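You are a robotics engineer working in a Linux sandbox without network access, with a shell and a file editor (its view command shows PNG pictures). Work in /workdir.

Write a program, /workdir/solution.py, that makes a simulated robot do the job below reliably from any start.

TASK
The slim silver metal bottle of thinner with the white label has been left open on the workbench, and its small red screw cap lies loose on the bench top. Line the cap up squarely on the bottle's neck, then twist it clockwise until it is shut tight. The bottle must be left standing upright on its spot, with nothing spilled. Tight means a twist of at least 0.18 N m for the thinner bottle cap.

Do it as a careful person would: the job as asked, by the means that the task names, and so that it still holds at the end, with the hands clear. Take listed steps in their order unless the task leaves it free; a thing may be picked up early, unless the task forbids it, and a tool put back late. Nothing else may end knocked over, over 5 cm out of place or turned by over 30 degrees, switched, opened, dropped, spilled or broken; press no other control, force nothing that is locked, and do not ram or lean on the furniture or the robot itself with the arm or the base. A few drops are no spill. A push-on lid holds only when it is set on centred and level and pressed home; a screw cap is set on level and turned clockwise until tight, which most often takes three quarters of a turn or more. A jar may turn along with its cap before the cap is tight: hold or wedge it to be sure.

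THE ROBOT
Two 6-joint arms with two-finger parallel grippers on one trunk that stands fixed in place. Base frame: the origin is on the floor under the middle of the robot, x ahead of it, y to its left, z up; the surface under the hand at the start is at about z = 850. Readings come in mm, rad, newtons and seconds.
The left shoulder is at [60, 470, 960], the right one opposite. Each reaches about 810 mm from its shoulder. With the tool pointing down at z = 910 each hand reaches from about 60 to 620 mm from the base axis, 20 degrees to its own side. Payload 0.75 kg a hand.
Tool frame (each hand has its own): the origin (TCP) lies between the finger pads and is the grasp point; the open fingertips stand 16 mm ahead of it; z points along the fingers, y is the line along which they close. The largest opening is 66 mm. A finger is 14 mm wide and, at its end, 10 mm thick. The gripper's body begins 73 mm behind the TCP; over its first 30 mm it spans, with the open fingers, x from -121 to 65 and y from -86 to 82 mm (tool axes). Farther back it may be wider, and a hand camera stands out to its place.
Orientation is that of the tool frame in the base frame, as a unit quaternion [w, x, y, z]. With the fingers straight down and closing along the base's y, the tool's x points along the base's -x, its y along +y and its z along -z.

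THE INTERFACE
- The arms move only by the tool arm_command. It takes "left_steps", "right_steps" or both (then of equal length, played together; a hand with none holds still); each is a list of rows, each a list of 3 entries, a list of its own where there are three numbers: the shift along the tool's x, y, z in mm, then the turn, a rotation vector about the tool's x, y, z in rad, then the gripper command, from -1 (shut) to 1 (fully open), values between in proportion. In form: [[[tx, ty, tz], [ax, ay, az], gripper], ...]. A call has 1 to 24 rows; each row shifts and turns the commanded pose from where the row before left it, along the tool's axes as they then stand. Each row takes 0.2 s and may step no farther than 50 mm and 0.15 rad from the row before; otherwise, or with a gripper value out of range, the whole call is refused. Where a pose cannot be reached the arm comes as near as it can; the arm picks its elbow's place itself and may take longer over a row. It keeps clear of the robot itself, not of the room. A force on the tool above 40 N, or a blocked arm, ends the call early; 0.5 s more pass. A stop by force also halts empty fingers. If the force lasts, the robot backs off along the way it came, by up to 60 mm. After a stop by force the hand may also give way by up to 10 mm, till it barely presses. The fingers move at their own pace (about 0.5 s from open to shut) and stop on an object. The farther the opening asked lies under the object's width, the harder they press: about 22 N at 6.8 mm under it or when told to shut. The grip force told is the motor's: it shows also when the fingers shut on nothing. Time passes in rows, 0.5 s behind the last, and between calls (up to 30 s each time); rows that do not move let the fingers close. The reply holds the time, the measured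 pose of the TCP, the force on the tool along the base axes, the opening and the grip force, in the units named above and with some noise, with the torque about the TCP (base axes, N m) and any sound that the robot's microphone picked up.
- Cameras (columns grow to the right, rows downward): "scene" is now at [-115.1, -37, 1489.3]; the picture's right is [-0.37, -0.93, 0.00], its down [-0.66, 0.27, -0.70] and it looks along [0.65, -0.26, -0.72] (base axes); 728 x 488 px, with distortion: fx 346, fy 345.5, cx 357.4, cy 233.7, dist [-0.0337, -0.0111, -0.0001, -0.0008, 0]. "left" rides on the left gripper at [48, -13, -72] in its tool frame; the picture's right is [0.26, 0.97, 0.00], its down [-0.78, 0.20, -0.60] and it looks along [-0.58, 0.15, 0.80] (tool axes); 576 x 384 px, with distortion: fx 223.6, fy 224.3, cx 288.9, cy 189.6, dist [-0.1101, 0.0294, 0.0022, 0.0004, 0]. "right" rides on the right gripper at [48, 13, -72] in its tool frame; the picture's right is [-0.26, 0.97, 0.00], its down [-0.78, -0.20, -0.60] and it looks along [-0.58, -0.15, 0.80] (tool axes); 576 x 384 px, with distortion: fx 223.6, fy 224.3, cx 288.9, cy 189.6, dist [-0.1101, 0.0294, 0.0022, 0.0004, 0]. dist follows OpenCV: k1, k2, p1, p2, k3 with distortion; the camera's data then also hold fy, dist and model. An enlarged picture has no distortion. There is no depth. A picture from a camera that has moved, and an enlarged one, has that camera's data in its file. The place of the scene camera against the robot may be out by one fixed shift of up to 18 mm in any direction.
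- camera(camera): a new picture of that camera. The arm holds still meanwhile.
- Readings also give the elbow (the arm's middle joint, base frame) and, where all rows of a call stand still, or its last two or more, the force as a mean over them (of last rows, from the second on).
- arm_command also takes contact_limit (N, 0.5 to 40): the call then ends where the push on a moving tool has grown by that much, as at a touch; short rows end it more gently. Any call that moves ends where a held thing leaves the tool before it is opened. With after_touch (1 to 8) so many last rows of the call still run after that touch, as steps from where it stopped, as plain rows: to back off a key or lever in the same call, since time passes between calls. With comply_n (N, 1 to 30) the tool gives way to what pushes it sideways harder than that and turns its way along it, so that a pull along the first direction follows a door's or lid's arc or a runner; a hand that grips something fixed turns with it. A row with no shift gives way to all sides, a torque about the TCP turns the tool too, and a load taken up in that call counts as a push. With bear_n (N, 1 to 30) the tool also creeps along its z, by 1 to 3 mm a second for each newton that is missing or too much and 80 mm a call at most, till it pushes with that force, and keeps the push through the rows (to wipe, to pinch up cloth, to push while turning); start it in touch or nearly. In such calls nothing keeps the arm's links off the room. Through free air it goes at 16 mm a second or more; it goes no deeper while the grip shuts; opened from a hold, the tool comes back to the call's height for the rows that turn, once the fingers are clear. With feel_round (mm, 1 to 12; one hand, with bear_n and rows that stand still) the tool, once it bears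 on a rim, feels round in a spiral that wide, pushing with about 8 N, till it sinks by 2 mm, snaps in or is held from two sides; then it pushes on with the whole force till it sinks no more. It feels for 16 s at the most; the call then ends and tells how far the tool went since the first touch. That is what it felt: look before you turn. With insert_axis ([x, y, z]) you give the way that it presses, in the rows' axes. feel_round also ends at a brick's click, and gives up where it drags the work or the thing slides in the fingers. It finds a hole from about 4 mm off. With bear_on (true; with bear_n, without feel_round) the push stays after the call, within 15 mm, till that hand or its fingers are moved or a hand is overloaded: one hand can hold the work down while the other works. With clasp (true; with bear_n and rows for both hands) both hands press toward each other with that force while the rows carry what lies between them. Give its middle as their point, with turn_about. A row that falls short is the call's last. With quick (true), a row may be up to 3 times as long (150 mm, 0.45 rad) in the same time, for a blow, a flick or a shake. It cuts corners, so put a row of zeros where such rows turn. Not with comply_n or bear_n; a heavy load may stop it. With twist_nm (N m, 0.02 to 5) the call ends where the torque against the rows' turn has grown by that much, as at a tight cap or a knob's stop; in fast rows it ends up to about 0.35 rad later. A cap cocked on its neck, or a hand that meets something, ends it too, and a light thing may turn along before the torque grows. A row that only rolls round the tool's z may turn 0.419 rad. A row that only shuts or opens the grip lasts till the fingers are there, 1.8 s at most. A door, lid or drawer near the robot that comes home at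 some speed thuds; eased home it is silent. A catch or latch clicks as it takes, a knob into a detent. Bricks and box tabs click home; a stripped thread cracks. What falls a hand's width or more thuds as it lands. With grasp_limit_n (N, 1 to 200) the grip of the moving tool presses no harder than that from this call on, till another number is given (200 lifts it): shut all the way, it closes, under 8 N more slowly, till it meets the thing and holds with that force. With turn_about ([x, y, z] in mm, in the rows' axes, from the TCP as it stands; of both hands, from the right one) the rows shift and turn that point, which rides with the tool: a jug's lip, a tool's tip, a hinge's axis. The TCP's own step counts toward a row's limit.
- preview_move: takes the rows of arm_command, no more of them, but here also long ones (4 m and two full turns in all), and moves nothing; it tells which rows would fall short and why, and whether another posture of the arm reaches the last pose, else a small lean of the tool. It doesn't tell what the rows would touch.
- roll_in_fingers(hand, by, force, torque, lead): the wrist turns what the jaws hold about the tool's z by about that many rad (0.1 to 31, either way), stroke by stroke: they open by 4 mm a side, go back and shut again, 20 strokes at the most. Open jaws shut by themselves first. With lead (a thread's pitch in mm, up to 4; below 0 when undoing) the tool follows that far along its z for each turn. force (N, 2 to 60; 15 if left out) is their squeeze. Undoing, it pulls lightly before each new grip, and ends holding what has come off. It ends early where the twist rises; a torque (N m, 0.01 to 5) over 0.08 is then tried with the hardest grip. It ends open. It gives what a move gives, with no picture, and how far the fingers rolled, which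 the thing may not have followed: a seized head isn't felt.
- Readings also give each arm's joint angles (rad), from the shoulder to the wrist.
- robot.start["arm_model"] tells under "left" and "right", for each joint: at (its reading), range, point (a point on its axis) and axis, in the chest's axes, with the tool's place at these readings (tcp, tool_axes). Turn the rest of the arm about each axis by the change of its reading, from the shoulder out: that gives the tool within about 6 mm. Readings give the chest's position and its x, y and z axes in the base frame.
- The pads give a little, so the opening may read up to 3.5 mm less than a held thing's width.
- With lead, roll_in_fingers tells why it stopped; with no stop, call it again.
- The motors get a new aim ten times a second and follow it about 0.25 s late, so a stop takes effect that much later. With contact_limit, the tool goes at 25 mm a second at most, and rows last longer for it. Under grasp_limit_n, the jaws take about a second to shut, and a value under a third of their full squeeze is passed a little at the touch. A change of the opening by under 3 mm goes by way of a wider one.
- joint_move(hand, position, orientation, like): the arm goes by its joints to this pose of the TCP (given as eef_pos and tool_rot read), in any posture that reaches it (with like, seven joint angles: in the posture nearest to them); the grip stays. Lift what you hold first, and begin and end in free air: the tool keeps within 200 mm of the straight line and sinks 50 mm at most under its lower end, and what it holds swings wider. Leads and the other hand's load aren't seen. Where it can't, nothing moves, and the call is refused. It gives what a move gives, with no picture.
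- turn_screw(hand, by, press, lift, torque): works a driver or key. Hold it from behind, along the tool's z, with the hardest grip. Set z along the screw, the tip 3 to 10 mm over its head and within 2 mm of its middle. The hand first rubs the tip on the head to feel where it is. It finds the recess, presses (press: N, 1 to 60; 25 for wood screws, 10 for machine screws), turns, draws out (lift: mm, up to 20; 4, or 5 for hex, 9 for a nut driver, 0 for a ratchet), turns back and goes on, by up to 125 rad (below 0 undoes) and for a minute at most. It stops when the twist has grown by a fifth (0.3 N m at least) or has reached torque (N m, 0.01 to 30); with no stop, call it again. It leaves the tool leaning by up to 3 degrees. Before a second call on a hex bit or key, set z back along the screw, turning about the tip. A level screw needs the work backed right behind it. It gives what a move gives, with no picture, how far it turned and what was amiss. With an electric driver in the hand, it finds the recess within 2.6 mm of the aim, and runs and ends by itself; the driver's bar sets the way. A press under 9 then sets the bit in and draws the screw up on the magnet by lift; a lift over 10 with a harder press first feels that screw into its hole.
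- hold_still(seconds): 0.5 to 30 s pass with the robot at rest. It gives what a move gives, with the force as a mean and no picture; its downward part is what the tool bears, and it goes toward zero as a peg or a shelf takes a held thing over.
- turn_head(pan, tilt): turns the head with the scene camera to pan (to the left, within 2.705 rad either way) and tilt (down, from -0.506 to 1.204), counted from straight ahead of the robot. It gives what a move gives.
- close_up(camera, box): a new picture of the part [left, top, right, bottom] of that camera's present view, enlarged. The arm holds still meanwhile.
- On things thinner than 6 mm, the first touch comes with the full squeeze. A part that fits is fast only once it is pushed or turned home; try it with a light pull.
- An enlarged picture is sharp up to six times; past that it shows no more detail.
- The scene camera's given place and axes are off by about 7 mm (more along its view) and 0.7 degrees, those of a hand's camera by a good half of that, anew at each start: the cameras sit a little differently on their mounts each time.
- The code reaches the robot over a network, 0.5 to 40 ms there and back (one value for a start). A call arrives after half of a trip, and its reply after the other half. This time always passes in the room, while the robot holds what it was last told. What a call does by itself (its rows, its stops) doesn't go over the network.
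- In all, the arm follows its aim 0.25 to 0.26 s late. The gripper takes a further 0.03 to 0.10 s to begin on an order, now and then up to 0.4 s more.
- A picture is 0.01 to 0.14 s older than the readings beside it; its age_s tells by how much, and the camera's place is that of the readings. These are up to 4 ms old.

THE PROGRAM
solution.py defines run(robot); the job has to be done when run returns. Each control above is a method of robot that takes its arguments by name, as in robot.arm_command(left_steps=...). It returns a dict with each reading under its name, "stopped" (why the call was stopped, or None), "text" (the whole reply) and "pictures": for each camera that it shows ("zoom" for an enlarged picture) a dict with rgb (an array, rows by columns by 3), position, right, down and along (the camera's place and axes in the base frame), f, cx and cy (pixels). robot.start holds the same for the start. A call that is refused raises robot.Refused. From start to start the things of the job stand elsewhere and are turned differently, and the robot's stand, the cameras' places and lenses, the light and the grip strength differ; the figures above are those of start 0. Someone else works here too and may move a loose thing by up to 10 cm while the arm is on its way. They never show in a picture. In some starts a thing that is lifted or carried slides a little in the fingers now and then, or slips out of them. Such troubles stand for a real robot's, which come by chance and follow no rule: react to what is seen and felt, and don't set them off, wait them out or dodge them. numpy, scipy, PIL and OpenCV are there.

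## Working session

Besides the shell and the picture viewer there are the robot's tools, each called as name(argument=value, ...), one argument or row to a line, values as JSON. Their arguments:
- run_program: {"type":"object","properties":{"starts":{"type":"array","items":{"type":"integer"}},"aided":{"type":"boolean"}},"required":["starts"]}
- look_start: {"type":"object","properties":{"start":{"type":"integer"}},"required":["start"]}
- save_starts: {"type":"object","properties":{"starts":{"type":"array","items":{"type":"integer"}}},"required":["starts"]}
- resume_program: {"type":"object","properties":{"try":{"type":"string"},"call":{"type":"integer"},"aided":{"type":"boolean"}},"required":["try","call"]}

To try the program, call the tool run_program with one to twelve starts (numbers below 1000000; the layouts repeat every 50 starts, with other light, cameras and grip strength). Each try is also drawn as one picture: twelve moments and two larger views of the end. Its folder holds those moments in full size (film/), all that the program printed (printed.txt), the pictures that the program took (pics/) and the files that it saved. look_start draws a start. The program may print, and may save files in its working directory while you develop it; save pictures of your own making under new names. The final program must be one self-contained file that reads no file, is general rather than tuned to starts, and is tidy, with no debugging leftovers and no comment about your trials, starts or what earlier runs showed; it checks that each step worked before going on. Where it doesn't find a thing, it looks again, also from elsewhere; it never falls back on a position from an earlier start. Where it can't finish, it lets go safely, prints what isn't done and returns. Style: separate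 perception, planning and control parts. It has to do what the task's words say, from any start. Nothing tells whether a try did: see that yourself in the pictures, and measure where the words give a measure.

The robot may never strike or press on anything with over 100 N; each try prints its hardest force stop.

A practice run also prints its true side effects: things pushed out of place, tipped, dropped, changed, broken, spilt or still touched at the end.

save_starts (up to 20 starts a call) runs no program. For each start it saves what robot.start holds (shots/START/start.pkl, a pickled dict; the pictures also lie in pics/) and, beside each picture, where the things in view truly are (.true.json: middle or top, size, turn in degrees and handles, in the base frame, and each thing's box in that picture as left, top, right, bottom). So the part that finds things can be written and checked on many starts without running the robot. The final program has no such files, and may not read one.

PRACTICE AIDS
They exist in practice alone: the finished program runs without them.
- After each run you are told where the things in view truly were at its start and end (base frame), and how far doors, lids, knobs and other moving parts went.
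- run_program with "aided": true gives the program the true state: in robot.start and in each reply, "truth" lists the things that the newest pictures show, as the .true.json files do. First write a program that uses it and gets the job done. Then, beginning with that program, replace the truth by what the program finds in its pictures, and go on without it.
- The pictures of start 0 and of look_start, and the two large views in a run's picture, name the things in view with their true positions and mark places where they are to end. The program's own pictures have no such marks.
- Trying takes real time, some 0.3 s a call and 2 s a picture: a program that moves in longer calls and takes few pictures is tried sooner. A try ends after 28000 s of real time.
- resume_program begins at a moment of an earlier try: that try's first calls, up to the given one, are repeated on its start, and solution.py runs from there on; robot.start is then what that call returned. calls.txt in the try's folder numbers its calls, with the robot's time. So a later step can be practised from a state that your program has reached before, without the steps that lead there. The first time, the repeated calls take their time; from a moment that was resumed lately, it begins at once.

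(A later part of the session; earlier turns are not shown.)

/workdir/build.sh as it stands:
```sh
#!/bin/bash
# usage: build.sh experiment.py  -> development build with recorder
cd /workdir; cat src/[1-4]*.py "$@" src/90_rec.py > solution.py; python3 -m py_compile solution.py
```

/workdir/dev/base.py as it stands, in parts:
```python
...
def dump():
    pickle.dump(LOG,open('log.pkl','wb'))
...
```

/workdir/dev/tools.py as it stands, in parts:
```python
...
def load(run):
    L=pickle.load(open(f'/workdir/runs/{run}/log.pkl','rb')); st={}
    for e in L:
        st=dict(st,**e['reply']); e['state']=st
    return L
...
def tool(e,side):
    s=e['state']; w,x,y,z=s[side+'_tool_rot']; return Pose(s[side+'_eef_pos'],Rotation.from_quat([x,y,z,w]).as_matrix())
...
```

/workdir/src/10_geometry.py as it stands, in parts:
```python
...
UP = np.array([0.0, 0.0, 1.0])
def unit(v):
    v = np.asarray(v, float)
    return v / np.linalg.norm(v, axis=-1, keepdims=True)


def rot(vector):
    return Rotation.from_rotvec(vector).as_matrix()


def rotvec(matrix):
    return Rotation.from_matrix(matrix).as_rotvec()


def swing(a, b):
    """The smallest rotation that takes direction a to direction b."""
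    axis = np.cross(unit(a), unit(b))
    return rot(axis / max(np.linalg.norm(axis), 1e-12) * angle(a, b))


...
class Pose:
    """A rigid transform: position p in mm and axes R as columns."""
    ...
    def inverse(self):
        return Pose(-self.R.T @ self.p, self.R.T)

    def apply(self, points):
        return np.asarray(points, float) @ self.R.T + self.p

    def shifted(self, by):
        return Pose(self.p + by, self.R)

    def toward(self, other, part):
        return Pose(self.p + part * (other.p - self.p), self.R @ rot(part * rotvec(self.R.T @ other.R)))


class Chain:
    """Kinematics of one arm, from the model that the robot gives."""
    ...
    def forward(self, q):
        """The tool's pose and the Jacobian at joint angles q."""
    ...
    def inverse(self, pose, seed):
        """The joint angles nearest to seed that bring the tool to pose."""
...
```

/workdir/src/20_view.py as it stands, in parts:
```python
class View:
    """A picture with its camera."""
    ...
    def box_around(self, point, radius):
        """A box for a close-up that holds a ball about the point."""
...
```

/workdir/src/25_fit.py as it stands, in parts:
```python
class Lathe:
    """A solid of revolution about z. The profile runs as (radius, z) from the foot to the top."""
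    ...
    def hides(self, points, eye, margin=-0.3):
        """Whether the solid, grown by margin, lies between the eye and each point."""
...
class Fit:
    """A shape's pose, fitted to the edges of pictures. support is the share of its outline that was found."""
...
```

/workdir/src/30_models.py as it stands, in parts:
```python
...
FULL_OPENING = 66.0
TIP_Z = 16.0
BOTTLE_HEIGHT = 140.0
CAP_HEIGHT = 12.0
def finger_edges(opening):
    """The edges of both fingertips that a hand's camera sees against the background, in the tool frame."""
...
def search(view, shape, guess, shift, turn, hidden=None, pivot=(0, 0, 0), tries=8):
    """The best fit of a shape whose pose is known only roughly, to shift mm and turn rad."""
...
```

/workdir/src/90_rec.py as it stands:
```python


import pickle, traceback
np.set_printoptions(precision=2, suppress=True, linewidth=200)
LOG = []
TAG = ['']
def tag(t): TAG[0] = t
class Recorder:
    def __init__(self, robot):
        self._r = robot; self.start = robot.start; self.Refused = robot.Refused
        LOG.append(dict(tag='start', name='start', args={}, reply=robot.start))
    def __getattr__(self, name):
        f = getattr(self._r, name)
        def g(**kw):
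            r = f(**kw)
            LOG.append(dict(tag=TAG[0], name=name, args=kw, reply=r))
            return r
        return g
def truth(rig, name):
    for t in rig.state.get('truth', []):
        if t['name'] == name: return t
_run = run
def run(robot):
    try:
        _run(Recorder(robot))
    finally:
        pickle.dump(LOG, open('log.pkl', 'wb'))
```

run_program(
  starts=[0],
  aided=true,
)

```text
start 0: the program ran to its end; ended at 253 s after 341 calls; force stops 0; side effects: none; picture: runs/010_start0/film.png
truly, at the start (base frame, mm): thinner bottle middle [402.0, -71.0, 920.0], turned -44.0 degrees; thinner bottle cap middle [300.0, 70.0, 856.0], turned -90.0 degrees; blue servo middle [525.0, 215.0, 863.0], turned -55.0 degrees; plywood wing rib middle [515.0, -349.0, 851.0], turned -82.0 degrees
truly, at the end (base frame, mm): thinner bottle middle [402.0, -71.0, 920.0], turned -44.0 degrees; thinner bottle cap middle [300.0, 70.0, 856.0], turned -90.0 degrees; plywood wing rib middle [515.0, -349.0, 851.0], turned -82.0 degrees; blue servo middle [525.0, 215.0, 863.0], turned -55.0 degrees; spruce block middle [655.0, -120.0, 859.0], turned -90.0 degrees; plywood panel middle [655.0, 80.0, 856.0], turned -90.0 degrees; bench scale middle [690.0, -335.0, 859.0], turned -97.0 degrees; plywood wing rib middle [525.0, 388.0, 851.0], turned -102.0 degrees; white flight pack middle [650.0, 274.0, 869.0], turned -104.0 degrees; sanding block middle [785.0, -160.0, 865.0], turned -101.0 degrees
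truly, parts that move: bench scale tare button slides from 0 (shut) to 2 (open) mm: -0 at the start, -0 to -0 on the way, -0 at the end
1   1
  0   1   2   2   1   3   3   1   1   1   1   0   2   2   1   1   1   0   1   1   0   2   2   2   1   3   2   4   4   4   4   2
  0   1   1   1   0   1   1   0   0   0   0   2   3   3   3   2   2   2   1   3   3   4   4   4   3   4   3   5   5   4   4   4
  0   3   2   2   4   8   8  11  11  10  11  10   8   8   9   0   0   0  -2  -6  -6 -15 -16 -16 -14 -17 -15 -12 -12 -10 -10  -2
  1   0   0   0   1   1   1   1   1   1   1   1   0   0   0   1   1   1   1   0   0   0  -1  -1   0  -1   0   0   0   0   0   0
left 2 lead0 [ 1. -0.  1.  0. -2. -0.]
  3   6   9  12  15  18  21  24  21  18  15  12   9   6   3   0  -3  -6  -9 -12 -15 -18 -21 -24 -21 -18 -15 -12  -9  -6  -3   0
  0   1   1   1   1   2   2   2   2   2   1   2   2   1   1   2   2   2   2   2   2   2   2   2   2   2   2   1   1   1   1   1
  1   0   0  -1  -1  -1  -1  -2  -2  -1  -2   0  -1  -1  -1  -1   1  -1  -1  -2   1   1   0   0   0   0   1   0   1  -1  -1   0
 -1   6  12  16  22  23  22  28  28  25  25  17  15  14  13   7   3   4  -5  -9 -13 -13 -16 -23 -24 -23 -24 -17 -15  -9  -4   0
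 -1   0  -1  -2  -3  -3  -3  -3  -3  -3  -1  -2  -3   0   0   0  -1  -2  -1   0  -1  -1   0   0  -1  -1  -2  -1  -1  -1   0  -2
  2  -1  -4  -4  -6  -6  -2  -2  -2   0  -3   0   1  -2  -4  -1  -2  -5   1   3  -1   0   2   2  -1  -1   1   0   2  -3  -3  -4
  0   1   1   1   1   2   2   2   2   2   1   2   2   1   1   2   2   2   2   2   2   2   2   2   2   2   2   1   1   1   1   1
left 1 lead0 [-0. -0.  2.  3.  2. -2.]
  4   8  12  16  20  24  28  32  36  32  28  24  20  16  12   8   4   0  -4  -8 -12 -16 -20 -24 -28 -32 -36 -32 -28 -24 -20 -16 -12  -8  -4   0
  0   0   0   1   0   0   1   1   1   1   1   1   1   1   1   0   0   0   1  -1   1  -1  -1   0  -1  -1  -1  -1   0  -1  -1   0   0  -1  -1  -1
  0   0   1   6  14  14  15  24  22  23  22  23  23  23  24  23  23  22  15  14  14   7   5  -4  -3 -11 -12 -12 -12 -11 -12 -13 -13 -13 -13 -13
  1   2   3   2   3   2   2   2   5   4   6   5   5   5   4   4   4   5   4   5   3   4   5   4   3   4   5   4   3   1   1   3   2   2   3   3
  0   0   1   0   1   1   0  -1   1   0   1   2   2   2   2   3   3   2   0   1  -1   3   3   2   2   1   1   1   1   2   2   2   2   2   3   3
 -1  -1  -1  -1   3   3   2   5  -3  -2   0   1   1   2   2  -2  -2   0   2   2   7   3   4   3   4   5   5   7   7   4   4   4   4   5   2   2
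  0   0   0   1  -1   0   1   1   1   1   1   1   1   1   1   0   0   0   1  -1   1  -1  -1  -1  -1  -1  -1  -1   0  -1  -1   0   2   1  -1   1
```

```bash
cd /workdir; cat runs/010_start0/printed.txt
```

```text
right 0 lead0 [ -2. -13.   5.  -2.   2.  -4.]
  2   4   6   8  10  12  14  16  18  16  14  12  10   8   6   4   2   0  -2  -4  -6  -8 -10 -12 -14 -16 -18 -16 -14 -12 -10  -8  -6  -4  -2   0
  1   4   5   4   7   9  11  11  13  15  10   8   7   5   5   3   3  -2  -2  -4  -5 -10 -14 -14 -15 -16 -19 -17 -17 -17 -13 -12  -9  -8  -4  -6
  0   1  -1   0   1  -1  -1   0  -1  -1  -1  -1  -1   1   1   1  -1  -2  -2  -1  -3  -2  -2   0  -1   1  -2  -2  -2  -1  -2  -2  -2   0  -1  -3
  0   1   1   1   2   2   3   3   5   5   5   5   6   6   6   7   5   6   6   7   7   7   7   7   7   8   8   8   8   9   8   9   8   8   8   8
  1   1   5  -7  -3   2   5  -8  -2  -1 -10 -13  -4  -8  -8 -11   0  -5  -5  -1   0  -6 -12  -3  -7  -7  -4   2   0 -11  -2  -1   0  -7  -1  -5
 -1  -2   3   2   0   3   3   2   4   6   6   6   6   2   2   1   5   3   3   2  10  11  14   2   1  -5   3   6   7   4   7   7   7   4   6   9
  0   0  -2   1   0  -3  -4  -2  -4  -3  -2  -1  -4  -1  -1   0  -5  -4  -4  -6  -5  -5  -2  -4  -1  -3  -1  -3  -3  -2  -5  -6  -4  -3  -4  -3
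right 3 lead0 [  4. -10.  -3.   2.  -7.  -1.]
  2   4   6   8  10  12  14  16  14  12  10   8   6   4   2   0  -2  -4  -6  -8 -10 -12 -14 -16 -14 -12 -10  -8  -6  -4  -2   0
  5   7   7   5   6   5   5   4   4   3   3   6   5   3   3   3   3   3   0   0   3   0   3   2   1   2   2   3   3   3   4   4
  1   3   2   2   2   2   2   1   1   1  -1   1   2   1   1   1   0   2   0   0   1   2   1   0   0   1   1   1   1   1   1   1
  0   0   1   0   0   0   0   0   0   0   1   1   1   0   0   0   1   1   1   1   1   1   1   1   1   1   0   0   0  -1  -1  -1
  6  10  10  12  18  15  15  11  11  11  11  18  10   2   2   2   1  -2 -11 -11  -3 -10 -13 -14 -15 -14  -8  -7  -7  -7  -4  -4
 -2  -8  -9  -6  -7  -7  -7  -3  -3  -3  -3  -6  -7  -5  -5  -5  -5 -10  -7  -7 -10 -12  -5  -2  -2  -3  -3  -2  -2  -2   1   1
  0  -2  -2  -2  -1  -1  -1   0   0   0   0  -3   0  -1  -1  -1  -1  -1   2   2  -2   1  -3  -2  -1  -3   0   0   0   0  -2  -2
right 4 lead0 [  0. -11.  -2.   7.  -8.   1.]
  2   4   6   8  10  12  14  16  14  12  10   8   6   4   2   0  -2  -4  -6  -8 -10 -12 -14 -16 -14 -12 -10  -8  -6  -4  -2   0
 -5  -4  -4  -4  -6  -2   2   3   3   2   3   3   3   3   1   2   2   2   2   3   3   3   3   3   4  -3  -5  -3  -6   1   1   3
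  0   1   1   1   1   1   0   1   1   1   1   1   1   1   0   0   1   0   0   1   1   1   1  -1   1   1   0   0   1   1   1   1
  0  -1  -1  -1   0   0   0   0   0   0   1   1   1   1   0   1   0   0   0   1   1   1   1   0   0   0   0   0   0   0   0   0
 -8   4   4   4   0   7  12  15  15  11  15  14  15  15   9  13  13  13  13  12  12  14  14  16  17  -3  -5   0  -7  14  14  16
 -1   1   1   1  -1  -7  13  12  11  13   1   1   1   1  -3  -6  -6  -5  -5 -12 -12 -13 -13 -12 -17 -16 -16 -15 -17 -11 -11 -11
  2   3   3   3   5   2   0   1   1   1   0   0   0   0   2   1   1   1   1   1   1   1   1   1  -1   4   4   2   5   3   3   2
right 2 lead0 [ -3. -12.  -2.  -9.   3.  -1.]
  3   6   9  12  15  18  21  24  21  18  15  12   9   6   3   0  -3  -6  -9 -12 -15 -18 -21 -24 -21 -18 -15 -12  -9  -6  -3   0
  0  -4  -3  -5  -2  -3  -2  -1  -3  -3  -1  -3  -2  -2  -2  -3  -3  -3  -2  -7  -7  -3  -3  -1  -1  -1  -1  -5  -4  -2  -2  -2
  0   0   1   0   1   0   0   1   0   1  -1  -1   0  -1  -1  -2  -1   0  -1   1  -2   1  -2  -1   0   0   1   1   0  -1   0  -1
  1   1   2   5   9  11  13  18  19  19  19  18  18  11  10   6   6   2  -1  -3  -8  -9 -12 -15 -16 -16 -17 -17 -15 -13  -9  -4
-11 -17 -17 -21  -7  -9  -5  -5 -10  -9  -4  -9  -5  -5  -6  -9  -6  -4  -4 -21 -19  -7  -6  -1  -1  -1  -9 -18 -17  -3  -4  -5
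  3   2   0   3   0   2  12  10   9   8  10  10   7  12  13  17   7   7   8   8  13   5  10   8   6   7   3   7   5   3   1  -3
  1   1   1   3   2   0   0  -2   0   1  -2   1   0  -2  -1   1  -3  -4  -3   1   1   1   2  -1  -1  -1  -3  -1  -2  -2  -1   0
right 1 lead0 [ -0. -12.   1.  -5.   6.  -2.]
  4   8  12  16  20  24  28  32  36  32  28  24  20  16  12   8   4   0  -4  -8 -12 -16 -20 -24 -28 -32 -36 -32 -28 -24 -20 -16 -12  -8  -4   0
 -5  -6  -6  -6  -3  -5  -6  -8 -10  -8  -8  -8  -8  -6  -4  -5  -4  -3   1   3   5   5   4   4   4   2   5   5   3   3   1   2  -1   2   1  -1
  1   4   6  10  10  17  18  25  25  25  27  27  27  25  24  23  16  14   6   8   4   2  -2  -5 -10 -15 -18 -19 -19 -18 -17 -19 -17 -19 -16 -11
  0   0   0   0   0   1   1   2   2   2   2   2   3   2   3   2   3   2   3   2   3   3   3   3   3   3   4   4   4   4   5   5   5   5   6   5
-15 -17 -17 -17 -12 -15 -17 -20 -23 -18 -17 -17 -16 -15  -8  -9  -8  -6  -1   1   7   5   4   4   4   0   4   5   0   2  -3   0  -7   0  -2  -5
  8   2   3   2   5   3   4   5  11  12  16  15  16  14  16  17  16  17  20  17  15  10  10  10   9  10  10  11   8  -2   1   7   3   5   4   7
  3   4   4   4   3   5   4   6   5   3   3   4   4   5   3   0  -1  -3  -2  -5  -7  -4  -4  -6  -5  -4  -5  -6  -3  -5  -2  -3  -1  -3  -2  -2
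left 0 lead0 [  1.   7. -14.   1.   5.  -1.]
  2   4   6   8  10  12  14  16  18  16  14  12  10   8   6   4   2   0  -2  -4  -6  -8 -10 -12 -14 -16 -18 -16 -14 -12 -10  -8  -6  -4  -2   0
  0   0   4   5   5  12  14  17  18  18  18  15  14  13  13  11   5   4   2  -2  -3  -4  -7  -8 -10 -11 -15 -15 -13 -11 -10  -7  -4  -3  -1   0
  0   0   0   0  -1   0   0  -1  -1  -1   0   0   0   1   1   0   1   1   1   2   2   3   2   3   3   3   3   3   3   3   3   4   3   3   3   3
  0  -1  -1  -1   0  -6  -8  -9 -10 -10 -11 -12 -12 -12 -12 -11 -11 -11 -11 -13 -14 -15 -15 -15 -15 -14 -14 -14 -15 -14 -14 -15 -15 -15 -16 -15
  0   0   2   0   1  -1   0   0   0   0   0   2   2   2  -2  -2   0   0   0  -1  -1  -1  -2  -2   0  -1  -1  -1  -1  -1  -1  -3  -3  -3  -2  -1
  0   1   2   1  -1   3   4   3   4   4   4   6   5   5   3   3   3   3   2   5   6   6   8   8   8   6   6   6   6   5   5   9   9   9  11   6
  0   0  -2  -1  -1  -2  -2   1   2   2   2   1   0  -1   3   3  -1  -2  -4  -2  -3  -2  -3  -4   0  -1  -1  -1   1   3   4   3   2   3   3  -2
left 3 lead0 [ 1.  4.  1.  3. -1.  1.]
  2   4   6   8  10  12  14  16  14  12  10   8   6   4   2   0  -2  -4  -6  -8 -10 -12 -14 -16 -14 -12 -10  -8  -6  -4  -2   0
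  0   1   1   1   1   2   1   2   2   2   1   1   1   2   1   1   1  -1   0   1   1   1   2   2   2   1   2   2   2   2   2   2
  0   0   1   1   1   1   2   1   1   1   1   1   2   1   1   1   2   2   1   2   2   2   2   2   2   3   2   2   2   2   3   3
  1   1   0   0   1   0  -1  -1   0   0   0   0  -1   0  -2  -2  -3  -3   1   0   0  -1   0   0  -1  -1  -1  -1  -1  -2  -3  -2
  1   1   7   7   7   7  13  13  13  13  13  13  13   6   7   7   7   7  -1  -7  -7  -7  -8  -8  -8  -7  -8  -8  -8  -1  -2  -2
 -2  -3  -1  -1  -1  -1   1   1   0   0   0   0   1   1   5   5   6   5  -5  -2  -2  -2   0   0   0   2   1   1   1   1   3   2
 -1  -1  -1  -1  -1  -1  -2  -1  -1  -1  -2  -2  -2  -1  -1  -2  -2  -1   0   0   0   0   0   0   0  -1   0   0   1   2   2   2
left 4 lead0 [-1.  0.  4.  5. -4. -1.]
  2   4   6   8  10  12  14  16  14  12  10   8   6   4   2   0  -2  -4  -6  -8 -10 -12 -14 -16 -14 -12 -10  -8  -6  -4  -2   0
  1   0   0   0   1   1   1   1   1   1   1   1   0   0   0   1   1   1   1   1   0   0   0   0   0   0   0  -2  -2  -2  -2  -2
  0  -1  -2  -1  -1  -1  -1   1   1   0   0   1   0   0   0   0   0   1   0   0   0   0   0   0   1   0   1  -1  -1   0  -1   1
  0   1   2   2   1   3   3   1   1   1   1   0   2   2   1   1   1   0   1   1   0   2   2   2   1   3   2   4   4   4   4   2
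  0   1   1   1   0   1   1   0   0   0   0   2   3   3   3   2   2   2   1   3   3   4   4   4   3   4   3   5   5   4   4   4
  0   3   2   2   4   8   8  11  11  10  11  10   8   8   9   0   0   0  -2  -6  -6 -15 -16 -16 -14 -17 -15 -12 -12 -10 -10  -2
  1   0   0   0   1   1   1   1   1   1   1   1   0   0   0   1   1   1   1   0   0   0  -1  -1   0  -1   0   0   0   0   0   0
left 2 lead0 [ 1. -0.  1.  0. -2. -0.]
  3   6   9  12  15  18  21  24  21  18  15  12   9   6   3   0  -3  -6  -9 -12 -15 -18 -21 -24 -21 -18 -15 -12  -9  -6  -3   0
  0   1   1   1   1   2   2   2   2   2   1   2   2   1   1   2   2   2   2   2   2   2   2   2   2   2   2   1   1   1   1   1
  1   0   0  -1  -1  -1  -1  -2  -2  -1  -2   0  -1  -1  -1  -1   1  -1  -1  -2   1   1   0   0   0   0   1   0   1  -1  -1   0
 -1   6  12  16  22  23  22  28  28  25  25  17  15  14  13   7   3   4  -5  -9 -13 -13 -16 -23 -24 -23 -24 -17 -15  -9  -4   0
 -1   0  -1  -2  -3  -3  -3  -3  -3  -3  -1  -2  -3   0   0   0  -1  -2  -1   0  -1  -1   0   0  -1  -1  -2  -1  -1  -1   0  -2
  2  -1  -4  -4  -6  -6  -2  -2  -2   0  -3   0   1  -2  -4  -1  -2  -5   1   3  -1   0   2   2  -1  -1   1   0   2  -3  -3  -4
  0   1   1   1   1   2   2   2   2   2   1   2   2   1   1   2   2   2   2   2   2   2   2   2   2   2   2   1   1   1   1   1
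left 1 lead0 [-0. -0.  2.  3.  2. -2.]
  4   8  12  16  20  24  28  32  36  32  28  24  20  16  12   8   4   0  -4  -8 -12 -16 -20 -24 -28 -32 -36 -32 -28 -24 -20 -16 -12  -8  -4   0
  0   0   0   1   0   0   1   1   1   1   1   1   1   1   1   0   0   0   1  -1   1  -1  -1   0  -1  -1  -1  -1   0  -1  -1   0   0  -1  -1  -1
  0   0   1   6  14  14  15  24  22  23  22  23  23  23  24  23  23  22  15  14  14   7   5  -4  -3 -11 -12 -12 -12 -11 -12 -13 -13 -13 -13 -13
  1   2   3   2   3   2   2   2   5   4   6   5   5   5   4   4   4   5   4   5   3   4   5   4   3   4   5   4   3   1   1   3   2   2   3   3
  0   0   1   0   1   1   0  -1   1   0   1   2   2   2   2   3   3   2   0   1  -1   3   3   2   2   1   1   1   1   2   2   2   2   2   3   3
 -1  -1  -1  -1   3   3   2   5  -3  -2   0   1   1   2   2  -2  -2   0   2   2   7   3   4   3   4   5   5   7   7   4   4   4   4   5   2   2
  0   0   0   1  -1   0   1   1   1   1   1   1   1   1   1   0   0   0   1  -1   1  -1  -1  -1  -1  -1  -1  -1   0  -1  -1   0   2   1  -1   1
```

```bash
cd /workdir; cat > /tmp/a.py <<'E'
exec(open('dev/tools.py').read())
np.set_printoptions(precision=4)
L=load(f'010_start0'); side='right'
ch=Chain(L[0]['reply'],side); aim=tool(L[0],side); ref=None
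for i,e in enumerate(L):
    if e['name']=='joint_move' and e['args']['hand']==side:
        w,x,y,z=e['args']['orientation']; aim=Pose(e['args']['position'],Rotation.from_quat([x,y,z,w]).as_matrix())
    elif side+'_steps' in e['args']:
        for p,w,g in e['args'][side+'_steps']: aim=aim@Pose(p,rot(w))
    else: continue
    if i==72: ref=aim
    if ref and i<112:
        a=ref.inverse()@aim; m=ref.inverse()@tool(e,side)
        print(i,'cmd',a.p.round(1),np.round(1000*rotvec(a.R)),'meas',m.p.round(1),np.round(1000*rotvec(m.R)),aim.p.round(1),Rotation.from_matrix(aim.R).as_quat(),1000*np.array(e['state'][side+'_joint angles'])[[0,4,5]])
print(L[80]['reply']['text'])
E
python3 /tmp/a.py
```

```text
72 cmd [0. 0. 0.] [0. 0. 0.] meas [ 7.4  0.7 -0.1] [-4. 22. -3.] [ 338.4 -143.8  938.8] [-0.3188  0.6891  0.2731  0.5907] [ 862.  -10. -998.]
73 cmd [-0.  -0.3 -0. ] [ 2. -0.  1.] meas [ 7.5  0.6 -0.2] [-4. 22. -3.] [ 338.7 -144.   938.8] [-0.3179  0.6895  0.2729  0.5908] [ 862.  -10. -998.]
74 cmd [ 0.4 -0.3 -0. ] [2. 2. 1.] meas [ 7.5 -0.3 -0.2] [-5. 22. -5.] [ 338.7 -144.1  938.4] [-0.3182  0.6901  0.2725  0.5901] [ 857.  -16. -998.]
75 cmd [ 0.8 -0.3 -0. ] [2. 4. 1.] meas [ 7.6 -1.7  0. ] [ 4. 23.  3.] [ 338.6 -144.1  938. ] [-0.3184  0.6907  0.2722  0.5894] [ 859.   -3. -998.]
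76 cmd [ 1.2 -0.3 -0. ] [2. 6. 1.] meas [ 7.6 -1.7  0. ] [ 4. 23.  3.] [ 338.6 -144.2  937.7] [-0.3187  0.6913  0.2719  0.5887] [ 859.   -3. -998.]
77 cmd [ 1.6 -0.3 -0. ] [2. 8. 1.] meas [ 7.6 -1.7  0. ] [ 4. 23.  3.] [ 338.5 -144.2  937.3] [-0.319   0.6919  0.2716  0.588 ] [ 859.   -3. -998.]
78 cmd [ 2.  -0.3 -0. ] [ 2. 10.  1.] meas [ 7.3 -1.7 -0. ] [ 2. 21.  3.] [ 338.5 -144.3  936.9] [-0.3193  0.6925  0.2713  0.5873] [  859.    -3. -1000.]
79 cmd [ 2.4 -0.3 -0. ] [ 2. 12.  1.] meas [ 6.6 -1.2 -0.1] [ 4. 17.  3.] [ 338.4 -144.3  936.5] [-0.3195  0.6931  0.2709  0.5867] [  860.    -2. -1004.]
80 cmd [ 2.8 -0.3 -0. ] [ 2. 14.  1.] meas [10.  -0.6 -0.2] [ 5. 35.  4.] [ 338.4 -144.4  936.1] [-0.3198  0.6936  0.2706  0.586 ] [ 864.    3. -988.]
81 cmd [ 3.2 -0.3 -0. ] [ 2. 16.  1.] meas [10.1 -0.5 -0.2] [ 6. 35.  5.] [ 338.4 -144.4  935.7] [-0.3201  0.6942  0.2703  0.5853] [ 864.    3. -986.]
82 cmd [ 2.8 -0.3 -0. ] [ 2. 14.  1.] meas [10.2 -0.5 -0.2] [ 6. 35.  5.] [ 338.4 -144.4  936.1] [-0.3198  0.6936  0.2706  0.586 ] [ 864.    3. -986.]
83 cmd [ 2.4 -0.3 -0. ] [ 2. 12.  1.] meas [10.5 -0.5 -0.2] [ 4. 37.  4.] [ 338.4 -144.3  936.5] [-0.3195  0.6931  0.2709  0.5867] [ 864.    3. -984.]
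84 cmd [ 2.  -0.3 -0. ] [ 2. 10.  1.] meas [ 8.6 -0.6 -0.4] [ 6. 26.  4.] [ 338.5 -144.3  936.9] [-0.3193  0.6925  0.2713  0.5873] [ 864.    3. -995.]
85 cmd [ 1.6 -0.3 -0. ] [2. 8. 1.] meas [ 8.6 -0.7 -0.5] [ 6. 26.  4.] [ 338.5 -144.2  937.3] [-0.319   0.6919  0.2716  0.588 ] [ 864.    3. -995.]
86 cmd [ 1.2 -0.3 -0. ] [2. 6. 1.] meas [ 8.7 -0.6 -0.5] [ 6. 26.  4.] [ 338.6 -144.2  937.7] [-0.3187  0.6913  0.2719  0.5887] [ 864.    3. -995.]
87 cmd [ 0.8 -0.3 -0. ] [2. 4. 1.] meas [ 8.7 -0.6 -0.5] [ 6. 26.  4.] [ 338.6 -144.1  938. ] [-0.3184  0.6907  0.2722  0.5894] [ 864.    3. -995.]
88 cmd [ 0.4 -0.3 -0. ] [2. 2. 1.] meas [ 7.  -0.6 -0.3] [ 4. 19.  4.] [ 338.7 -144.1  938.4] [-0.3182  0.6901  0.2725  0.5901] [  864.     3. -1004.]
89 cmd [-0.  -0.3 -0. ] [ 2. -0.  1.] meas [ 6.7 -0.6 -0.3] [ 5. 17.  5.] [ 338.7 -144.   938.8] [-0.3179  0.6895  0.2729  0.5908] [  864.     3. -1004.]
90 cmd [-0.4 -0.3 -0. ] [ 2. -2.  1.] meas [ 6.6 -0.6 -0.2] [ 5. 17.  5.] [ 338.7 -144.   939.2] [-0.3176  0.6889  0.2732  0.5915] [  864.     3. -1004.]
91 cmd [-0.8 -0.3 -0. ] [ 2. -4.  1.] meas [ 6.5 -0.7 -0.1] [ 5. 17.  5.] [ 338.8 -143.9  939.6] [-0.3174  0.6883  0.2735  0.5922] [  864.     3. -1004.]
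92 cmd [-1.2 -0.3 -0. ] [ 2. -6.  1.] meas [ 6.5 -0.6 -0.2] [ 5. 17.  5.] [ 338.8 -143.9  940. ] [-0.3171  0.6878  0.2738  0.5929] [  864.     3. -1004.]
93 cmd [-1.6 -0.3 -0. ] [ 2. -8.  1.] meas [ 5.7 -0.2 -0.4] [ 4. 12.  4.] [ 338.8 -143.8  940.4] [-0.3168  0.6872  0.2741  0.5935] [  864.     2. -1009.]
94 cmd [-2.  -0.3 -0. ] [  2. -10.   1.] meas [ 5.7 -0.2 -0.4] [ 4. 12.  4.] [ 338.9 -143.8  940.8] [-0.3165  0.6866  0.2744  0.5942] [  864.     2. -1009.]
95 cmd [-2.4 -0.3 -0. ] [  2. -12.   1.] meas [ 5.6 -0.4 -0.3] [ 5. 11.  5.] [ 338.9 -143.8  941.2] [-0.3163  0.686   0.2748  0.5949] [  864.     3. -1009.]
96 cmd [-2.8 -0.3 -0. ] [  2. -14.   1.] meas [ 5.6 -0.4 -0.3] [ 5. 11.  5.] [ 339.  -143.7  941.6] [-0.316   0.6854  0.2751  0.5956] [  864.     3. -1009.]
97 cmd [-3.2 -0.3 -0. ] [  2. -16.   1.] meas [ 4.6 -0.8 -0.2] [7. 9. 6.] [ 339.  -143.7  942. ] [-0.3157  0.6848  0.2754  0.5963] [  864.     5. -1014.]
98 cmd [-2.8 -0.3 -0. ] [  2. -14.   1.] meas [ 4.6 -0.7 -0.1] [7. 7. 5.] [ 339.  -143.7  941.6] [-0.316   0.6854  0.2751  0.5956] [  864.     5. -1014.]
99 cmd [-2.4 -0.3 -0. ] [  2. -12.   1.] meas [ 4.6 -0.2 -0.2] [-3.  7. -1.] [ 338.9 -143.8  941.2] [-0.3163  0.686   0.2748  0.5949] [  859.   -10. -1014.]
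100 cmd [-2.  -0.3 -0. ] [  2. -10.   1.] meas [ 4.5 -0.6 -0.1] [-3.  7. -1.] [ 338.9 -143.8  940.8] [-0.3165  0.6866  0.2744  0.5942] [  857.   -14. -1014.]
101 cmd [-1.6 -0.3 -0. ] [ 2. -8.  1.] meas [ 4.4 -0.7 -0. ] [-1.  7. -0.] [ 338.8 -143.8  940.4] [-0.3168  0.6872  0.2741  0.5935] [  857.   -14. -1014.]
102 cmd [-1.2 -0.3 -0. ] [ 2. -6.  1.] meas [ 4.3 -0.8  0. ] [-4.  6. -1.] [ 338.8 -143.9  940. ] [-0.3171  0.6878  0.2738  0.5929] [  857.   -14. -1014.]
103 cmd [-0.8 -0.3 -0. ] [ 2. -4.  1.] meas [ 5.4 -1.2  0. ] [ 7. 12.  7.] [ 338.8 -143.9  939.6] [-0.3174  0.6883  0.2735  0.5922] [  864.     3. -1009.]
104 cmd [-0.4 -0.3 -0. ] [ 2. -2.  1.] meas [ 5.4 -1.2  0. ] [ 7. 12.  7.] [ 338.7 -144.   939.2] [-0.3176  0.6889  0.2732  0.5915] [  864.     3. -1009.]
105 cmd [-0.  -0.3 -0. ] [ 2. -0.  1.] meas [ 5.5 -0.8 -0. ] [ 7. 12.  7.] [ 338.7 -144.   938.8] [-0.3179  0.6895  0.2729  0.5908] [  866.     7. -1009.]
106 cmd [ 1.1 -0.3 -0.8] [2. 3. 1.] meas [ 6.4  0.9 -0.2] [-2. 15.  2.] [ 338.1 -144.7  937.9] [-0.3183  0.6904  0.2724  0.5898] [  866.    -3. -1005.]
107 cmd [ 2.2 -0.3 -1.5] [2. 6. 1.] meas [ 6.4  0.4 -0.3] [-4. 15. -0.] [ 337.5 -145.4  936.9] [-0.3187  0.6913  0.2719  0.5887] [  862.    -7. -1005.]
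108 cmd [ 3.2 -0.3 -2.3] [2. 9. 1.] meas [ 6.6  0.6 -0.4] [-4. 15. -0.] [ 336.9 -146.1  936. ] [-0.3191  0.6922  0.2714  0.5877] [  862.    -7. -1005.]
109 cmd [ 4.3 -0.3 -3.1] [ 2. 12.  1.] meas [ 7.7  0.6 -1.4] [-6. 19.  0.] [ 336.3 -146.8  935.1] [-0.3195  0.6931  0.2709  0.5866] [  862.    -9. -1007.]
110 cmd [ 5.4 -0.3 -3.8] [ 2. 15.  1.] meas [ 9.2 -0.7 -2.4] [ 3. 22.  5.] [ 335.7 -147.5  934.1] [-0.3199  0.6939  0.2705  0.5856] [  862.    -2. -1007.]
111 cmd [ 6.4 -0.3 -4.6] [ 2. 18.  1.] meas [ 9.8 -0.7 -2.9] [ 3. 25.  3.] [ 335.1 -148.2  933.2] [-0.3203  0.6948  0.27    0.5846] [  862.     0. -1007.]
t: 65.7
left_eef_pos: [300.0, 99.4, 1007.2]
left_tool_rot: [0.002, 0.0, 1.0, 0.001]
left_ft_force: [0.0, 1.7, 0.0]
left_wrist_torque: [-0.03, 0.0, -0.03]
left_gripper_width: 66.0
left_grip_force: 0.0
left_joint angles: [0.998, 0.288, 0.0, 1.361, -0.003, 1.492, 0.998]
left_elbow: [138.5, 350.6, 1229.1]
right_eef_pos: [337.8, -145.5, 929.0]
right_tool_rot: [0.579, -0.321, 0.701, 0.267]
right_ft_force: [2.1, 0.2, -2.7]
right_wrist_torque: [0.28, -0.23, 0.09]
right_gripper_width: 66.0
right_grip_force: 0.2
right_joint angles: [0.864, 0.19, 0.0, 2.555, 0.003, -0.988, 0.002]
right_elbow: [134.5, -383.4, 1243.5]
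right joints allow a turn about the tool's z of: [2.967, -2.967]
chest position: [-0.0, 0.1, 960.1]
chest axes: [[1.0, 0.0, 0.0], [0.0, 1.0, 0.0], [0.0, 0.0, 1.0]]
head pan, tilt: [-0.382, 0.798]
```

```bash
cd /workdir; cat > src/40_control.py <<'E'


class Failure(Exception):
    """A step that did not work."""


class Rig:
    """The robot with its latest readings."""

    def __init__(self, robot):
        self.robot, self.state = robot, dict(robot.start)
        self.left, self.right = Arm(self, "left"), Arm(self, "right")

    def call(self, name, **arguments):
        reply = getattr(self.robot, name)(**arguments)
        self.state.update(reply)
        return reply

    def view(self, camera):
        return View(self.call("camera", camera=camera)["pictures"][camera])

    def close_up(self, camera, box):
        return View(self.call("close_up", camera=camera, box=box)["pictures"]["zoom"])


class Arm:
    """One arm. Its joints sag and stick, so every command leads the wanted angles."""

    FRICTION = np.array([1.5, 15.0, 6.0, 1.0, 2.0, 2.0]) * 1e-3
    SMALLEST = np.array([1.0, 2.5, 2.0, 2.0, 2.0, 3.0]) * 1e-3

    def __init__(self, rig, side):
        self.rig, self.side = rig, side
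        self.chain = Chain(rig.state, side)
        self.aim, self.grip = self.pose, 1.0
        self.sag, self.friction = np.array([0, -4e-3, -2e-3, 0, 0, 0]), self.FRICTION.copy()

    def reading(self, name):
        return np.array(self.rig.state[f"{self.side}_{name}"], float)

    @property
    def pose(self):
        w, x, y, z = self.reading("tool_rot")
        return Pose(self.reading("eef_pos"), Rotation.from_quat([x, y, z, w]).as_matrix())

    @property
    def opening(self):
        return float(self.reading("gripper_width"))

    def joints(self, pose=None):
        return self.chain.inverse(pose or self.pose, self.reading("joint angles")[Chain.JOINTS])

    def play(self, poses, **options):
        """Command these poses, one a row. Returns why the arm stopped early, or None."""
        for first in range(0, len(poses), 24):
            rows = []
            for pose in poses[first:first + 24]:
                step = self.aim.inverse() @ pose
                rows.append([step.p.round(4).tolist(), rotvec(step.R).round(6).tolist(), self.grip])
                self.aim = pose
            reply = self.rig.call("arm_command", **{f"{self.side}_steps": rows}, **options)
            if reply["stopped"] or "approached as far as" in reply["text"]:
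                self.aim = self.pose
                return reply["stopped"] or "out of reach"
        return None

    def follow(self, path, learn=True, **options):
        """Go through these poses, one a row. In free air, learn the leads from what is left over."""
        q, poses = self.joints(), []
        for pose in path:
            wanted = self.chain.inverse(pose, q)
            way = np.sign(wanted - q) * (np.abs(wanted - q) * len(path) > self.SMALLEST)
            poses.append(self.chain.forward(wanted + self.sag + way * self.friction)[0])
            q = wanted
        stopped = self.play(poses, **options)
        if learn and not stopped:
            left_over = np.clip(q - self.joints(), -0.02, 0.02)
            self.sag += 0.45 * left_over * np.maximum(np.abs(way), self.FRICTION < 3e-3)
            self.friction = np.clip(self.friction + 0.3 * way * left_over, 0.5 * self.FRICTION, 1.5 * self.FRICTION)
        return stopped

    def move(self, target, step=25.0, turn=0.1, **options):
        """Go along a straight line, with rows of at most step mm and turn rad."""
        begin = self.pose
        count = int(max(1, np.ceil(np.linalg.norm(target.p - begin.p) / step),
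                        np.ceil(np.linalg.norm(rotvec(begin.R.T @ target.R)) / turn)))
        return self.follow([begin.toward(target, k / count) for k in range(1, count + 1)], **options)

    def is_at(self, target, within, tilt):
        """Whether the readings lie within the given bounds, along the target's axes."""
        miss = target.inverse() @ self.pose
        return bool((np.abs(miss.p) <= within).all() and np.linalg.norm(rotvec(miss.R)) <= tilt)

    def settle(self, target, within, tilt=0.015, tries=12, **options):
        """Go to the target and correct till the readings are within the given bounds."""
        for _ in range(tries):
            if self.is_at(target, within, tilt):
                break
            stopped = self.move(target, **options)
            if stopped:
                raise Failure(f"the {self.side} arm was stopped: {stopped}")
        return self.is_at(target, within, tilt)

    def relax(self):
        """Take the lead out of the joints, so that they rest where they are."""
        self.follow([self.pose], learn=False)

    def swing_to(self, target, like):
        """A long move by the joints, in free air."""
        x, y, z, w = Rotation.from_matrix(target.R).as_quat()
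        reply = self.rig.call("joint_move", hand=self.side, position=target.p.tolist(),
                              orientation=[w, x, y, z], like=np.insert(like, 2, 0.0).tolist())
        self.aim = self.pose if reply["stopped"] else target
        return reply["stopped"]

    def set_opening(self, width, **options):
        self.grip = float(np.clip(2 * width / FULL_OPENING - 1, -1, 1))
        self.play([self.aim] * 2, **options)
E
cat > src/35_eye.py <<'E'


BOTTLE = Lathe([(28.4, 0), (30, 1.6), (30, 100), (14.1, 125), (14.1, BOTTLE_HEIGHT)], creases=(4,), spacing=1.5)
CAP = Lathe([(16.45, 0), (16.45, CAP_HEIGHT - 1), (15.5, CAP_HEIGHT)], spacing=0.7)


def behind_fingers(tool, opening, view, points, margin=1.2):
    """Whether each point shows, in a hand camera's picture, on a finger or close beside one."""
    eye, points = (tool.inverse().apply(p) for p in (view.pose.p, points))
    back = np.arange(-margin, 70, 2.0)
    part = (TIP_Z - back - eye[2]) / np.maximum(points[:, 2:] - eye[2], 1e-3)
    x, y = (eye[k] + part * (points[:, k:k + 1] - eye[k]) for k in (0, 1))
    out = np.abs(y) - opening / 2
    return ((x > -1.1 - 0.345 * back - margin) & (x < 8.5 + 0.203 * back + margin)
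            & (out > 0.091 * back - margin) & (out < 1.74 + 0.425 * back + margin)).any(1)


class Eye:
    """A hand's camera, whose place on the hand is measured against the fingertips."""

    def __init__(self, arm):
        self.arm, self.correction = arm, Pose(np.zeros(3), np.eye(3))

    def calibrate(self, view):
        tool = self.arm.pose
        fit = search(view, finger_edges(self.arm.opening), tool, 3.5, 0.005)
        self.correction = view.pose.inverse() @ tool @ fit.pose.inverse() @ view.pose
        return fit.support

    def look(self):
        self.whole = self.arm.rig.view(self.arm.side)
        self.whole.pose = self.whole.pose @ self.correction
        return self.whole

    def zoom(self, point, radius):
        view = self.arm.rig.close_up(self.arm.side, self.whole.box_around(point, radius))
        view.pose = view.pose @ self.correction
        return view

    def hidden(self, view, points):
        return behind_fingers(self.arm.pose, self.arm.opening, view, points)
E
cat > dev/exp4.py <<'E'


def downward(yaw, up=UP): return swing(UP,up)@rot(UP*yaw)@np.diag([-1.,1,-1])
def upright(p): return Pose(p,np.eye(3))
PITCH=np.radians(6); GH=76.
def bottle_grasp(arm,bottle,back=0.,lift=0.):
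    up=bottle.R[:,2]; d=bottle.p-arm.chain.shoulder; z=unit(d-up*(d@up)); x=-up
    R=np.stack([x,np.cross(z,x),z],1)@rot([0,PITCH,0])
    return Pose(bottle.p+up*(GH+lift)+z*(5-back),R)
def st(a,T,*w,**k):
    n=len(LOG); ok=a.settle(T,*w,**k); m=T.inverse()@a.pose; print(' settle',a.side,ok,len(LOG)-n,m.p,np.round(1000*rotvec(m.R)))
def show(name,f,arm):
    r=arm.pose.inverse()@f.pose
    print(name,'sup %.2f n %d'%(f.support,f.count),'p',f.pose.p,'tilt',np.degrees(f.pose.R[:2,2]),'in tool',r.p,r.R[:,2])
def tru(rig):
    rig.view('scene')
    for n in ('thinner bottle','thinner bottle cap'):
        t=truth(rig,n); print('   truth',n,t and (t['centre'],t['tilt'],t['yaw']))
def grasp_bottle(R,eye,bottle,backs):
    for back in backs:
        tag('mv'); st(R,bottle_grasp(R,bottle,back),(2.5,0.8,3),step=12)
        tag('r_look'); f=Fit([eye.look()],BOTTLE,bottle,4,0.02,hidden=eye.hidden); show('bottle',f,R); bottle=f.pose
    tag('grip'); R.relax(); R.set_opening(0); print('opening',R.opening,R.reading('grip_force'))
    tag('r_held'); f=Fit([eye.look()],BOTTLE,bottle,4,0.02,hidden=eye.hidden); show('held',f,R)
    return f.pose
def run(robot):
    rig=Rig(robot); L,R=rig.left,rig.right
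    le,re=Eye(L),Eye(R)
    print(le.calibrate(View(robot.start['pictures']['left'])),re.calibrate(View(robot.start['pictures']['right'])))
    B=np.array(truth(rig,'thinner bottle')['centre'])-UP*70; C=np.array(truth(rig,'thinner bottle cap')['centre'])-UP*6
    L.move(Pose([260,330,1120],downward(0))); R.move(Pose([260,-370,1120],downward(0)))
    rig.call('turn_head',pan=0.0,tilt=0.85)
    bottle=upright(B)
    T=bottle_grasp(R,bottle,110,70)
    q=R.chain.inverse(T,[R.joints()[0],0,2.2,0,-0.8,0]); tag('swing'); print(R.swing_to(T,q))
    st(R,bottle_grasp(R,bottle,110,20),4,0.03)
    tag('r_look'); f=search(re.look(),BOTTLE,bottle,12,0.05,re.hidden,pivot=UP*80); show('bottle',f,R); bottle=f.pose
    bottle=grasp_bottle(R,re,bottle,(65,35,0)); home=R.pose
    tru(rig)
    # cap
    cap=upright(C); d=B-C; yaw=np.arctan2(d[1],d[0])+np.pi; yaw=(yaw+np.pi)%(2*np.pi)-np.pi
    print('yaw',yaw)
    def over(cap,h): 
        Rr=downward(yaw,cap.R[:,2]); return Pose(cap.p+Rr@[-1,0,-(TIP_Z+h)],Rr)
    tag('mv'); print(L.move(over(cap,150))); st(L,over(cap,60),3,0.03)
    tag('l_look'); f=search(le.look(),CAP,cap,10,0.005,le.hidden); show('cap',f,L); cap=upright(f.pose.p)
    for h in (25,8):
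        tag('mv'); st(L,over(cap,h),(0.8,0.8,1.5),step=12)
        tag('l_look'); f=Fit([le.look()],CAP,cap,4,0.005,hidden=le.hidden); show('cap',f,L)
        tag('l_zoom'); z=le.zoom(f.pose.p,30); g=Fit([z],CAP,f.pose,3,0.05,hidden=le.hidden); show('capz',g,L); cap=upright(g.pose.p)
    tag('mv'); st(L,over(cap,2),(0.8,0.8,1.0),step=5); L.relax()
    tag('grip'); L.set_opening(0); print('opening',L.opening,L.reading('grip_force'))
    tag('l_zoom'); z=le.zoom(cap.p,30); g=Fit([z],CAP,cap,3,0.05,hidden=le.hidden); show('cap gripped',g,L); held=L.pose.inverse()@g.pose
    tag('mv'); L.move(L.pose.shifted(UP*30),step=10); L.move(Pose([280,260,1050],downward(0)))
    tag('l_held'); le.look(); z=le.zoom((L.pose@held).p,30); g=Fit([z],CAP,L.pose@held,3,0.05,hidden=le.hidden); show('cap held',g,L); held=L.pose.inverse()@g.pose
    print('opening',L.opening); tru(rig)
    # carry
    x=min(B[0],360); W=np.array([x,470-np.sqrt(490**2-(x-60)**2),0]); W[2]=B[2]
    sh=R.chain.shoulder; az=lambda p: np.arctan2(p[1]-sh[1],p[0]-sh[0])
    there=Pose(W,rot(UP*(az(W)-az(B))))@upright(B).inverse()@home
    tag('carry'); st(R,home.shifted(UP*20),4,0.02,step=6); tru(rig)
    tag('carry'); st(R,there.shifted(UP*20),4,0.02,step=15); tru(rig)
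    for h in (10,5,0,-4,-8):
        tag('lower'); R.move(there.shifted(UP*h),step=4,learn=False); print(h,R.pose.p-there.p,R.reading('ft_force'))
    tru(rig)
    R.relax(); bottle=R.pose@home.inverse()@bottle
    tag('r_held'); f=Fit([re.look()],BOTTLE,bottle,4,0.02,hidden=re.hidden); show('held',f,R)
    R.set_opening(66); tru(rig)
    tag('r_look'); f=Fit([re.look()],BOTTLE,f.pose,4,0.03,hidden=re.hidden); show('free',f,R)
    bottle=grasp_bottle(R,re,f.pose,(0,)); tru(rig)
    # neck
    neck=upright(W)
    def above(neck,h,side=0,yaw=0):
        Rr=downward(yaw,neck.R[:,2]); return Pose(neck.apply([0,0,BOTTLE_HEIGHT+h])+Rr@[-side,0,0],Rr)@Pose(-held.p,np.eye(3))
    for h,side in ((35,15),(15,20),(15,0),(5,0)):
        tag('mv'); st(L,above(neck,h,side),(0.6,0.6,1.5),step=15)
        hid=lambda v,P: le.hidden(v,P)|CAP.hides((L.pose@held).inverse().apply(P),(L.pose@held).inverse().apply(v.pose.p),1.0)
        tag('neck'); v=le.look()
        f=search(v,BOTTLE,neck,10,0.03,hid,pivot=UP*130) if h==35 else Fit([v],BOTTLE,neck,3,0.02,hidden=hid); show('neck',f,L)
        tag('neck_zoom'); z=le.zoom(f.pose.apply([0,0,125]),40); f=Fit([z,v],BOTTLE,f.pose,3,0.02,hidden=hid); show('neckz',f,L); neck=f.pose
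        print('mouth',neck.apply([0,0,140]))
        tru(rig)
    tag('r_neck'); re.look()
    tag('scene_neck'); rig.close_up('scene',rig.view('scene').box_around(W+UP*130,70))
    pickle.dump(dict(held=(held.p,held.R),neck=(neck.p,neck.R),lc=(le.correction.p,le.correction.R),rc=(re.correction.p,re.correction.R),
      L=(L.aim.p,L.aim.R,L.sag,L.friction),R=(R.aim.p,R.aim.R,R.sag,R.friction),state={k:v for k,v in rig.state.items() if k!='pictures'}),open('state.pkl','wb'))
E
./build.sh dev/exp4.py; python3 - <<'E'
import json
for s in range(50):
    t={x['name']:x['centre'] for x in json.load(open(__import__('glob').glob(f'/workdir/shots/{s}/pics/*scene.true.json')[0]))['things']}
    b,c=t.get('thinner bottle'),t.get('thinner bottle cap')
    print(s,b and b[:2],c and c[:2], b and c and round(((b[0]-c[0])**2+(b[1]-c[1])**2)**.5),end=' | ')
E
```

```text
0 [402.0, -71.0] [300.0, 70.0] 174 | 1 [441.0, -65.0] [350.0, 70.0] 163 | 2 [439.0, -86.0] [350.0, 70.0] 180 | 3 [334.0, -126.0] [300.0, 70.0] 199 | 4 [443.0, -143.0] [350.0, 20.0] 188 | 5 [301.0, -36.0] [350.0, 70.0] 117 | 6 [443.0, 41.0] [350.0, 70.0] 97 | 7 [493.0, -163.0] [400.0, 20.0] 205 | 8 [419.0, -98.0] [350.0, 20.0] 137 | 9 [370.0, -144.0] [400.0, 70.0] 216 | 10 [444.0, -38.0] [400.0, 120.0] 164 | 11 [410.0, 69.0] [350.0, 120.0] 79 | 12 [332.0, -68.0] [400.0, 20.0] 111 | 13 [370.0, 19.0] [400.0, 120.0] 105 | 14 [348.0, -20.0] [350.0, 70.0] 90 | 15 [358.0, -156.0] [350.0, 20.0] 176 | 16 [477.0, -116.0] [350.0, 70.0] 225 | 17 [450.0, -86.0] [350.0, 120.0] 229 | 18 [491.0, -21.0] [350.0, 70.0] 168 | 19 [300.0, -82.0] [350.0, 70.0] 160 | 20 [410.0, -56.0] [350.0, 20.0] 97 | 21 [492.0, -111.0] [350.0, 20.0] 193 | 22 [325.0, -147.0] [300.0, 20.0] 169 | 23 [488.0, -77.0] [400.0, 20.0] 131 | 24 [483.0, -101.0] [350.0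, 70.0] 217 | 25 [410.0, -81.0] [400.0, 20.0] 101 | 26 [404.0, -127.0] [350.0, 20.0] 157 | 27 [387.0, -106.0] [400.0, 120.0] 226 | 28 [334.0, -30.0] [400.0, 120.0] 164 | 29 [352.0, -26.0] [300.0, 120.0] 155 | 30 [471.0, 38.0] [350.0, 120.0] 146 | 31 [407.0, -106.0] [350.0, 120.0] 233 | 32 [356.0, -120.0] [300.0, 20.0] 151 | 33 [405.0, -147.0] [400.0, 70.0] 217 | 34 [318.0, -78.0] [350.0, 70.0] 151 | 35 [456.0, -52.0] [400.0, 70.0] 134 | 36 [286.0, -3.0] [350.0, 20.0] 68 | 37 [389.0, -158.0] [400.0, 70.0] 228 | 38 [453.0, -52.0] [350.0, 20.0] 126 | 39 [357.0, -86.0] [350.0, 70.0] 156 | 40 [292.0, -92.0] [350.0, 70.0] 172 | 41 [467.0, -163.0] [350.0, 20.0] 217 | 42 [302.0, -70.0] [350.0, 120.0] 196 | 43 [306.0, -54.0] [350.0, 70.0] 132 | 44 [345.0, -52.0] [400.0, 120.0] 181 | 45 [506.0, -43.0] [400.0, 120.0] 194 | 46 [475.0, 14.0] [350.0, 70.0] 137 | 47 [333.0, 52.0] [400.0, 70.0] 69 | 48 [388.0, -66.0] [300.0, 70.0] 162 | 49 [526.0, 25.0] [400.0, 120.0] 158 | 
```

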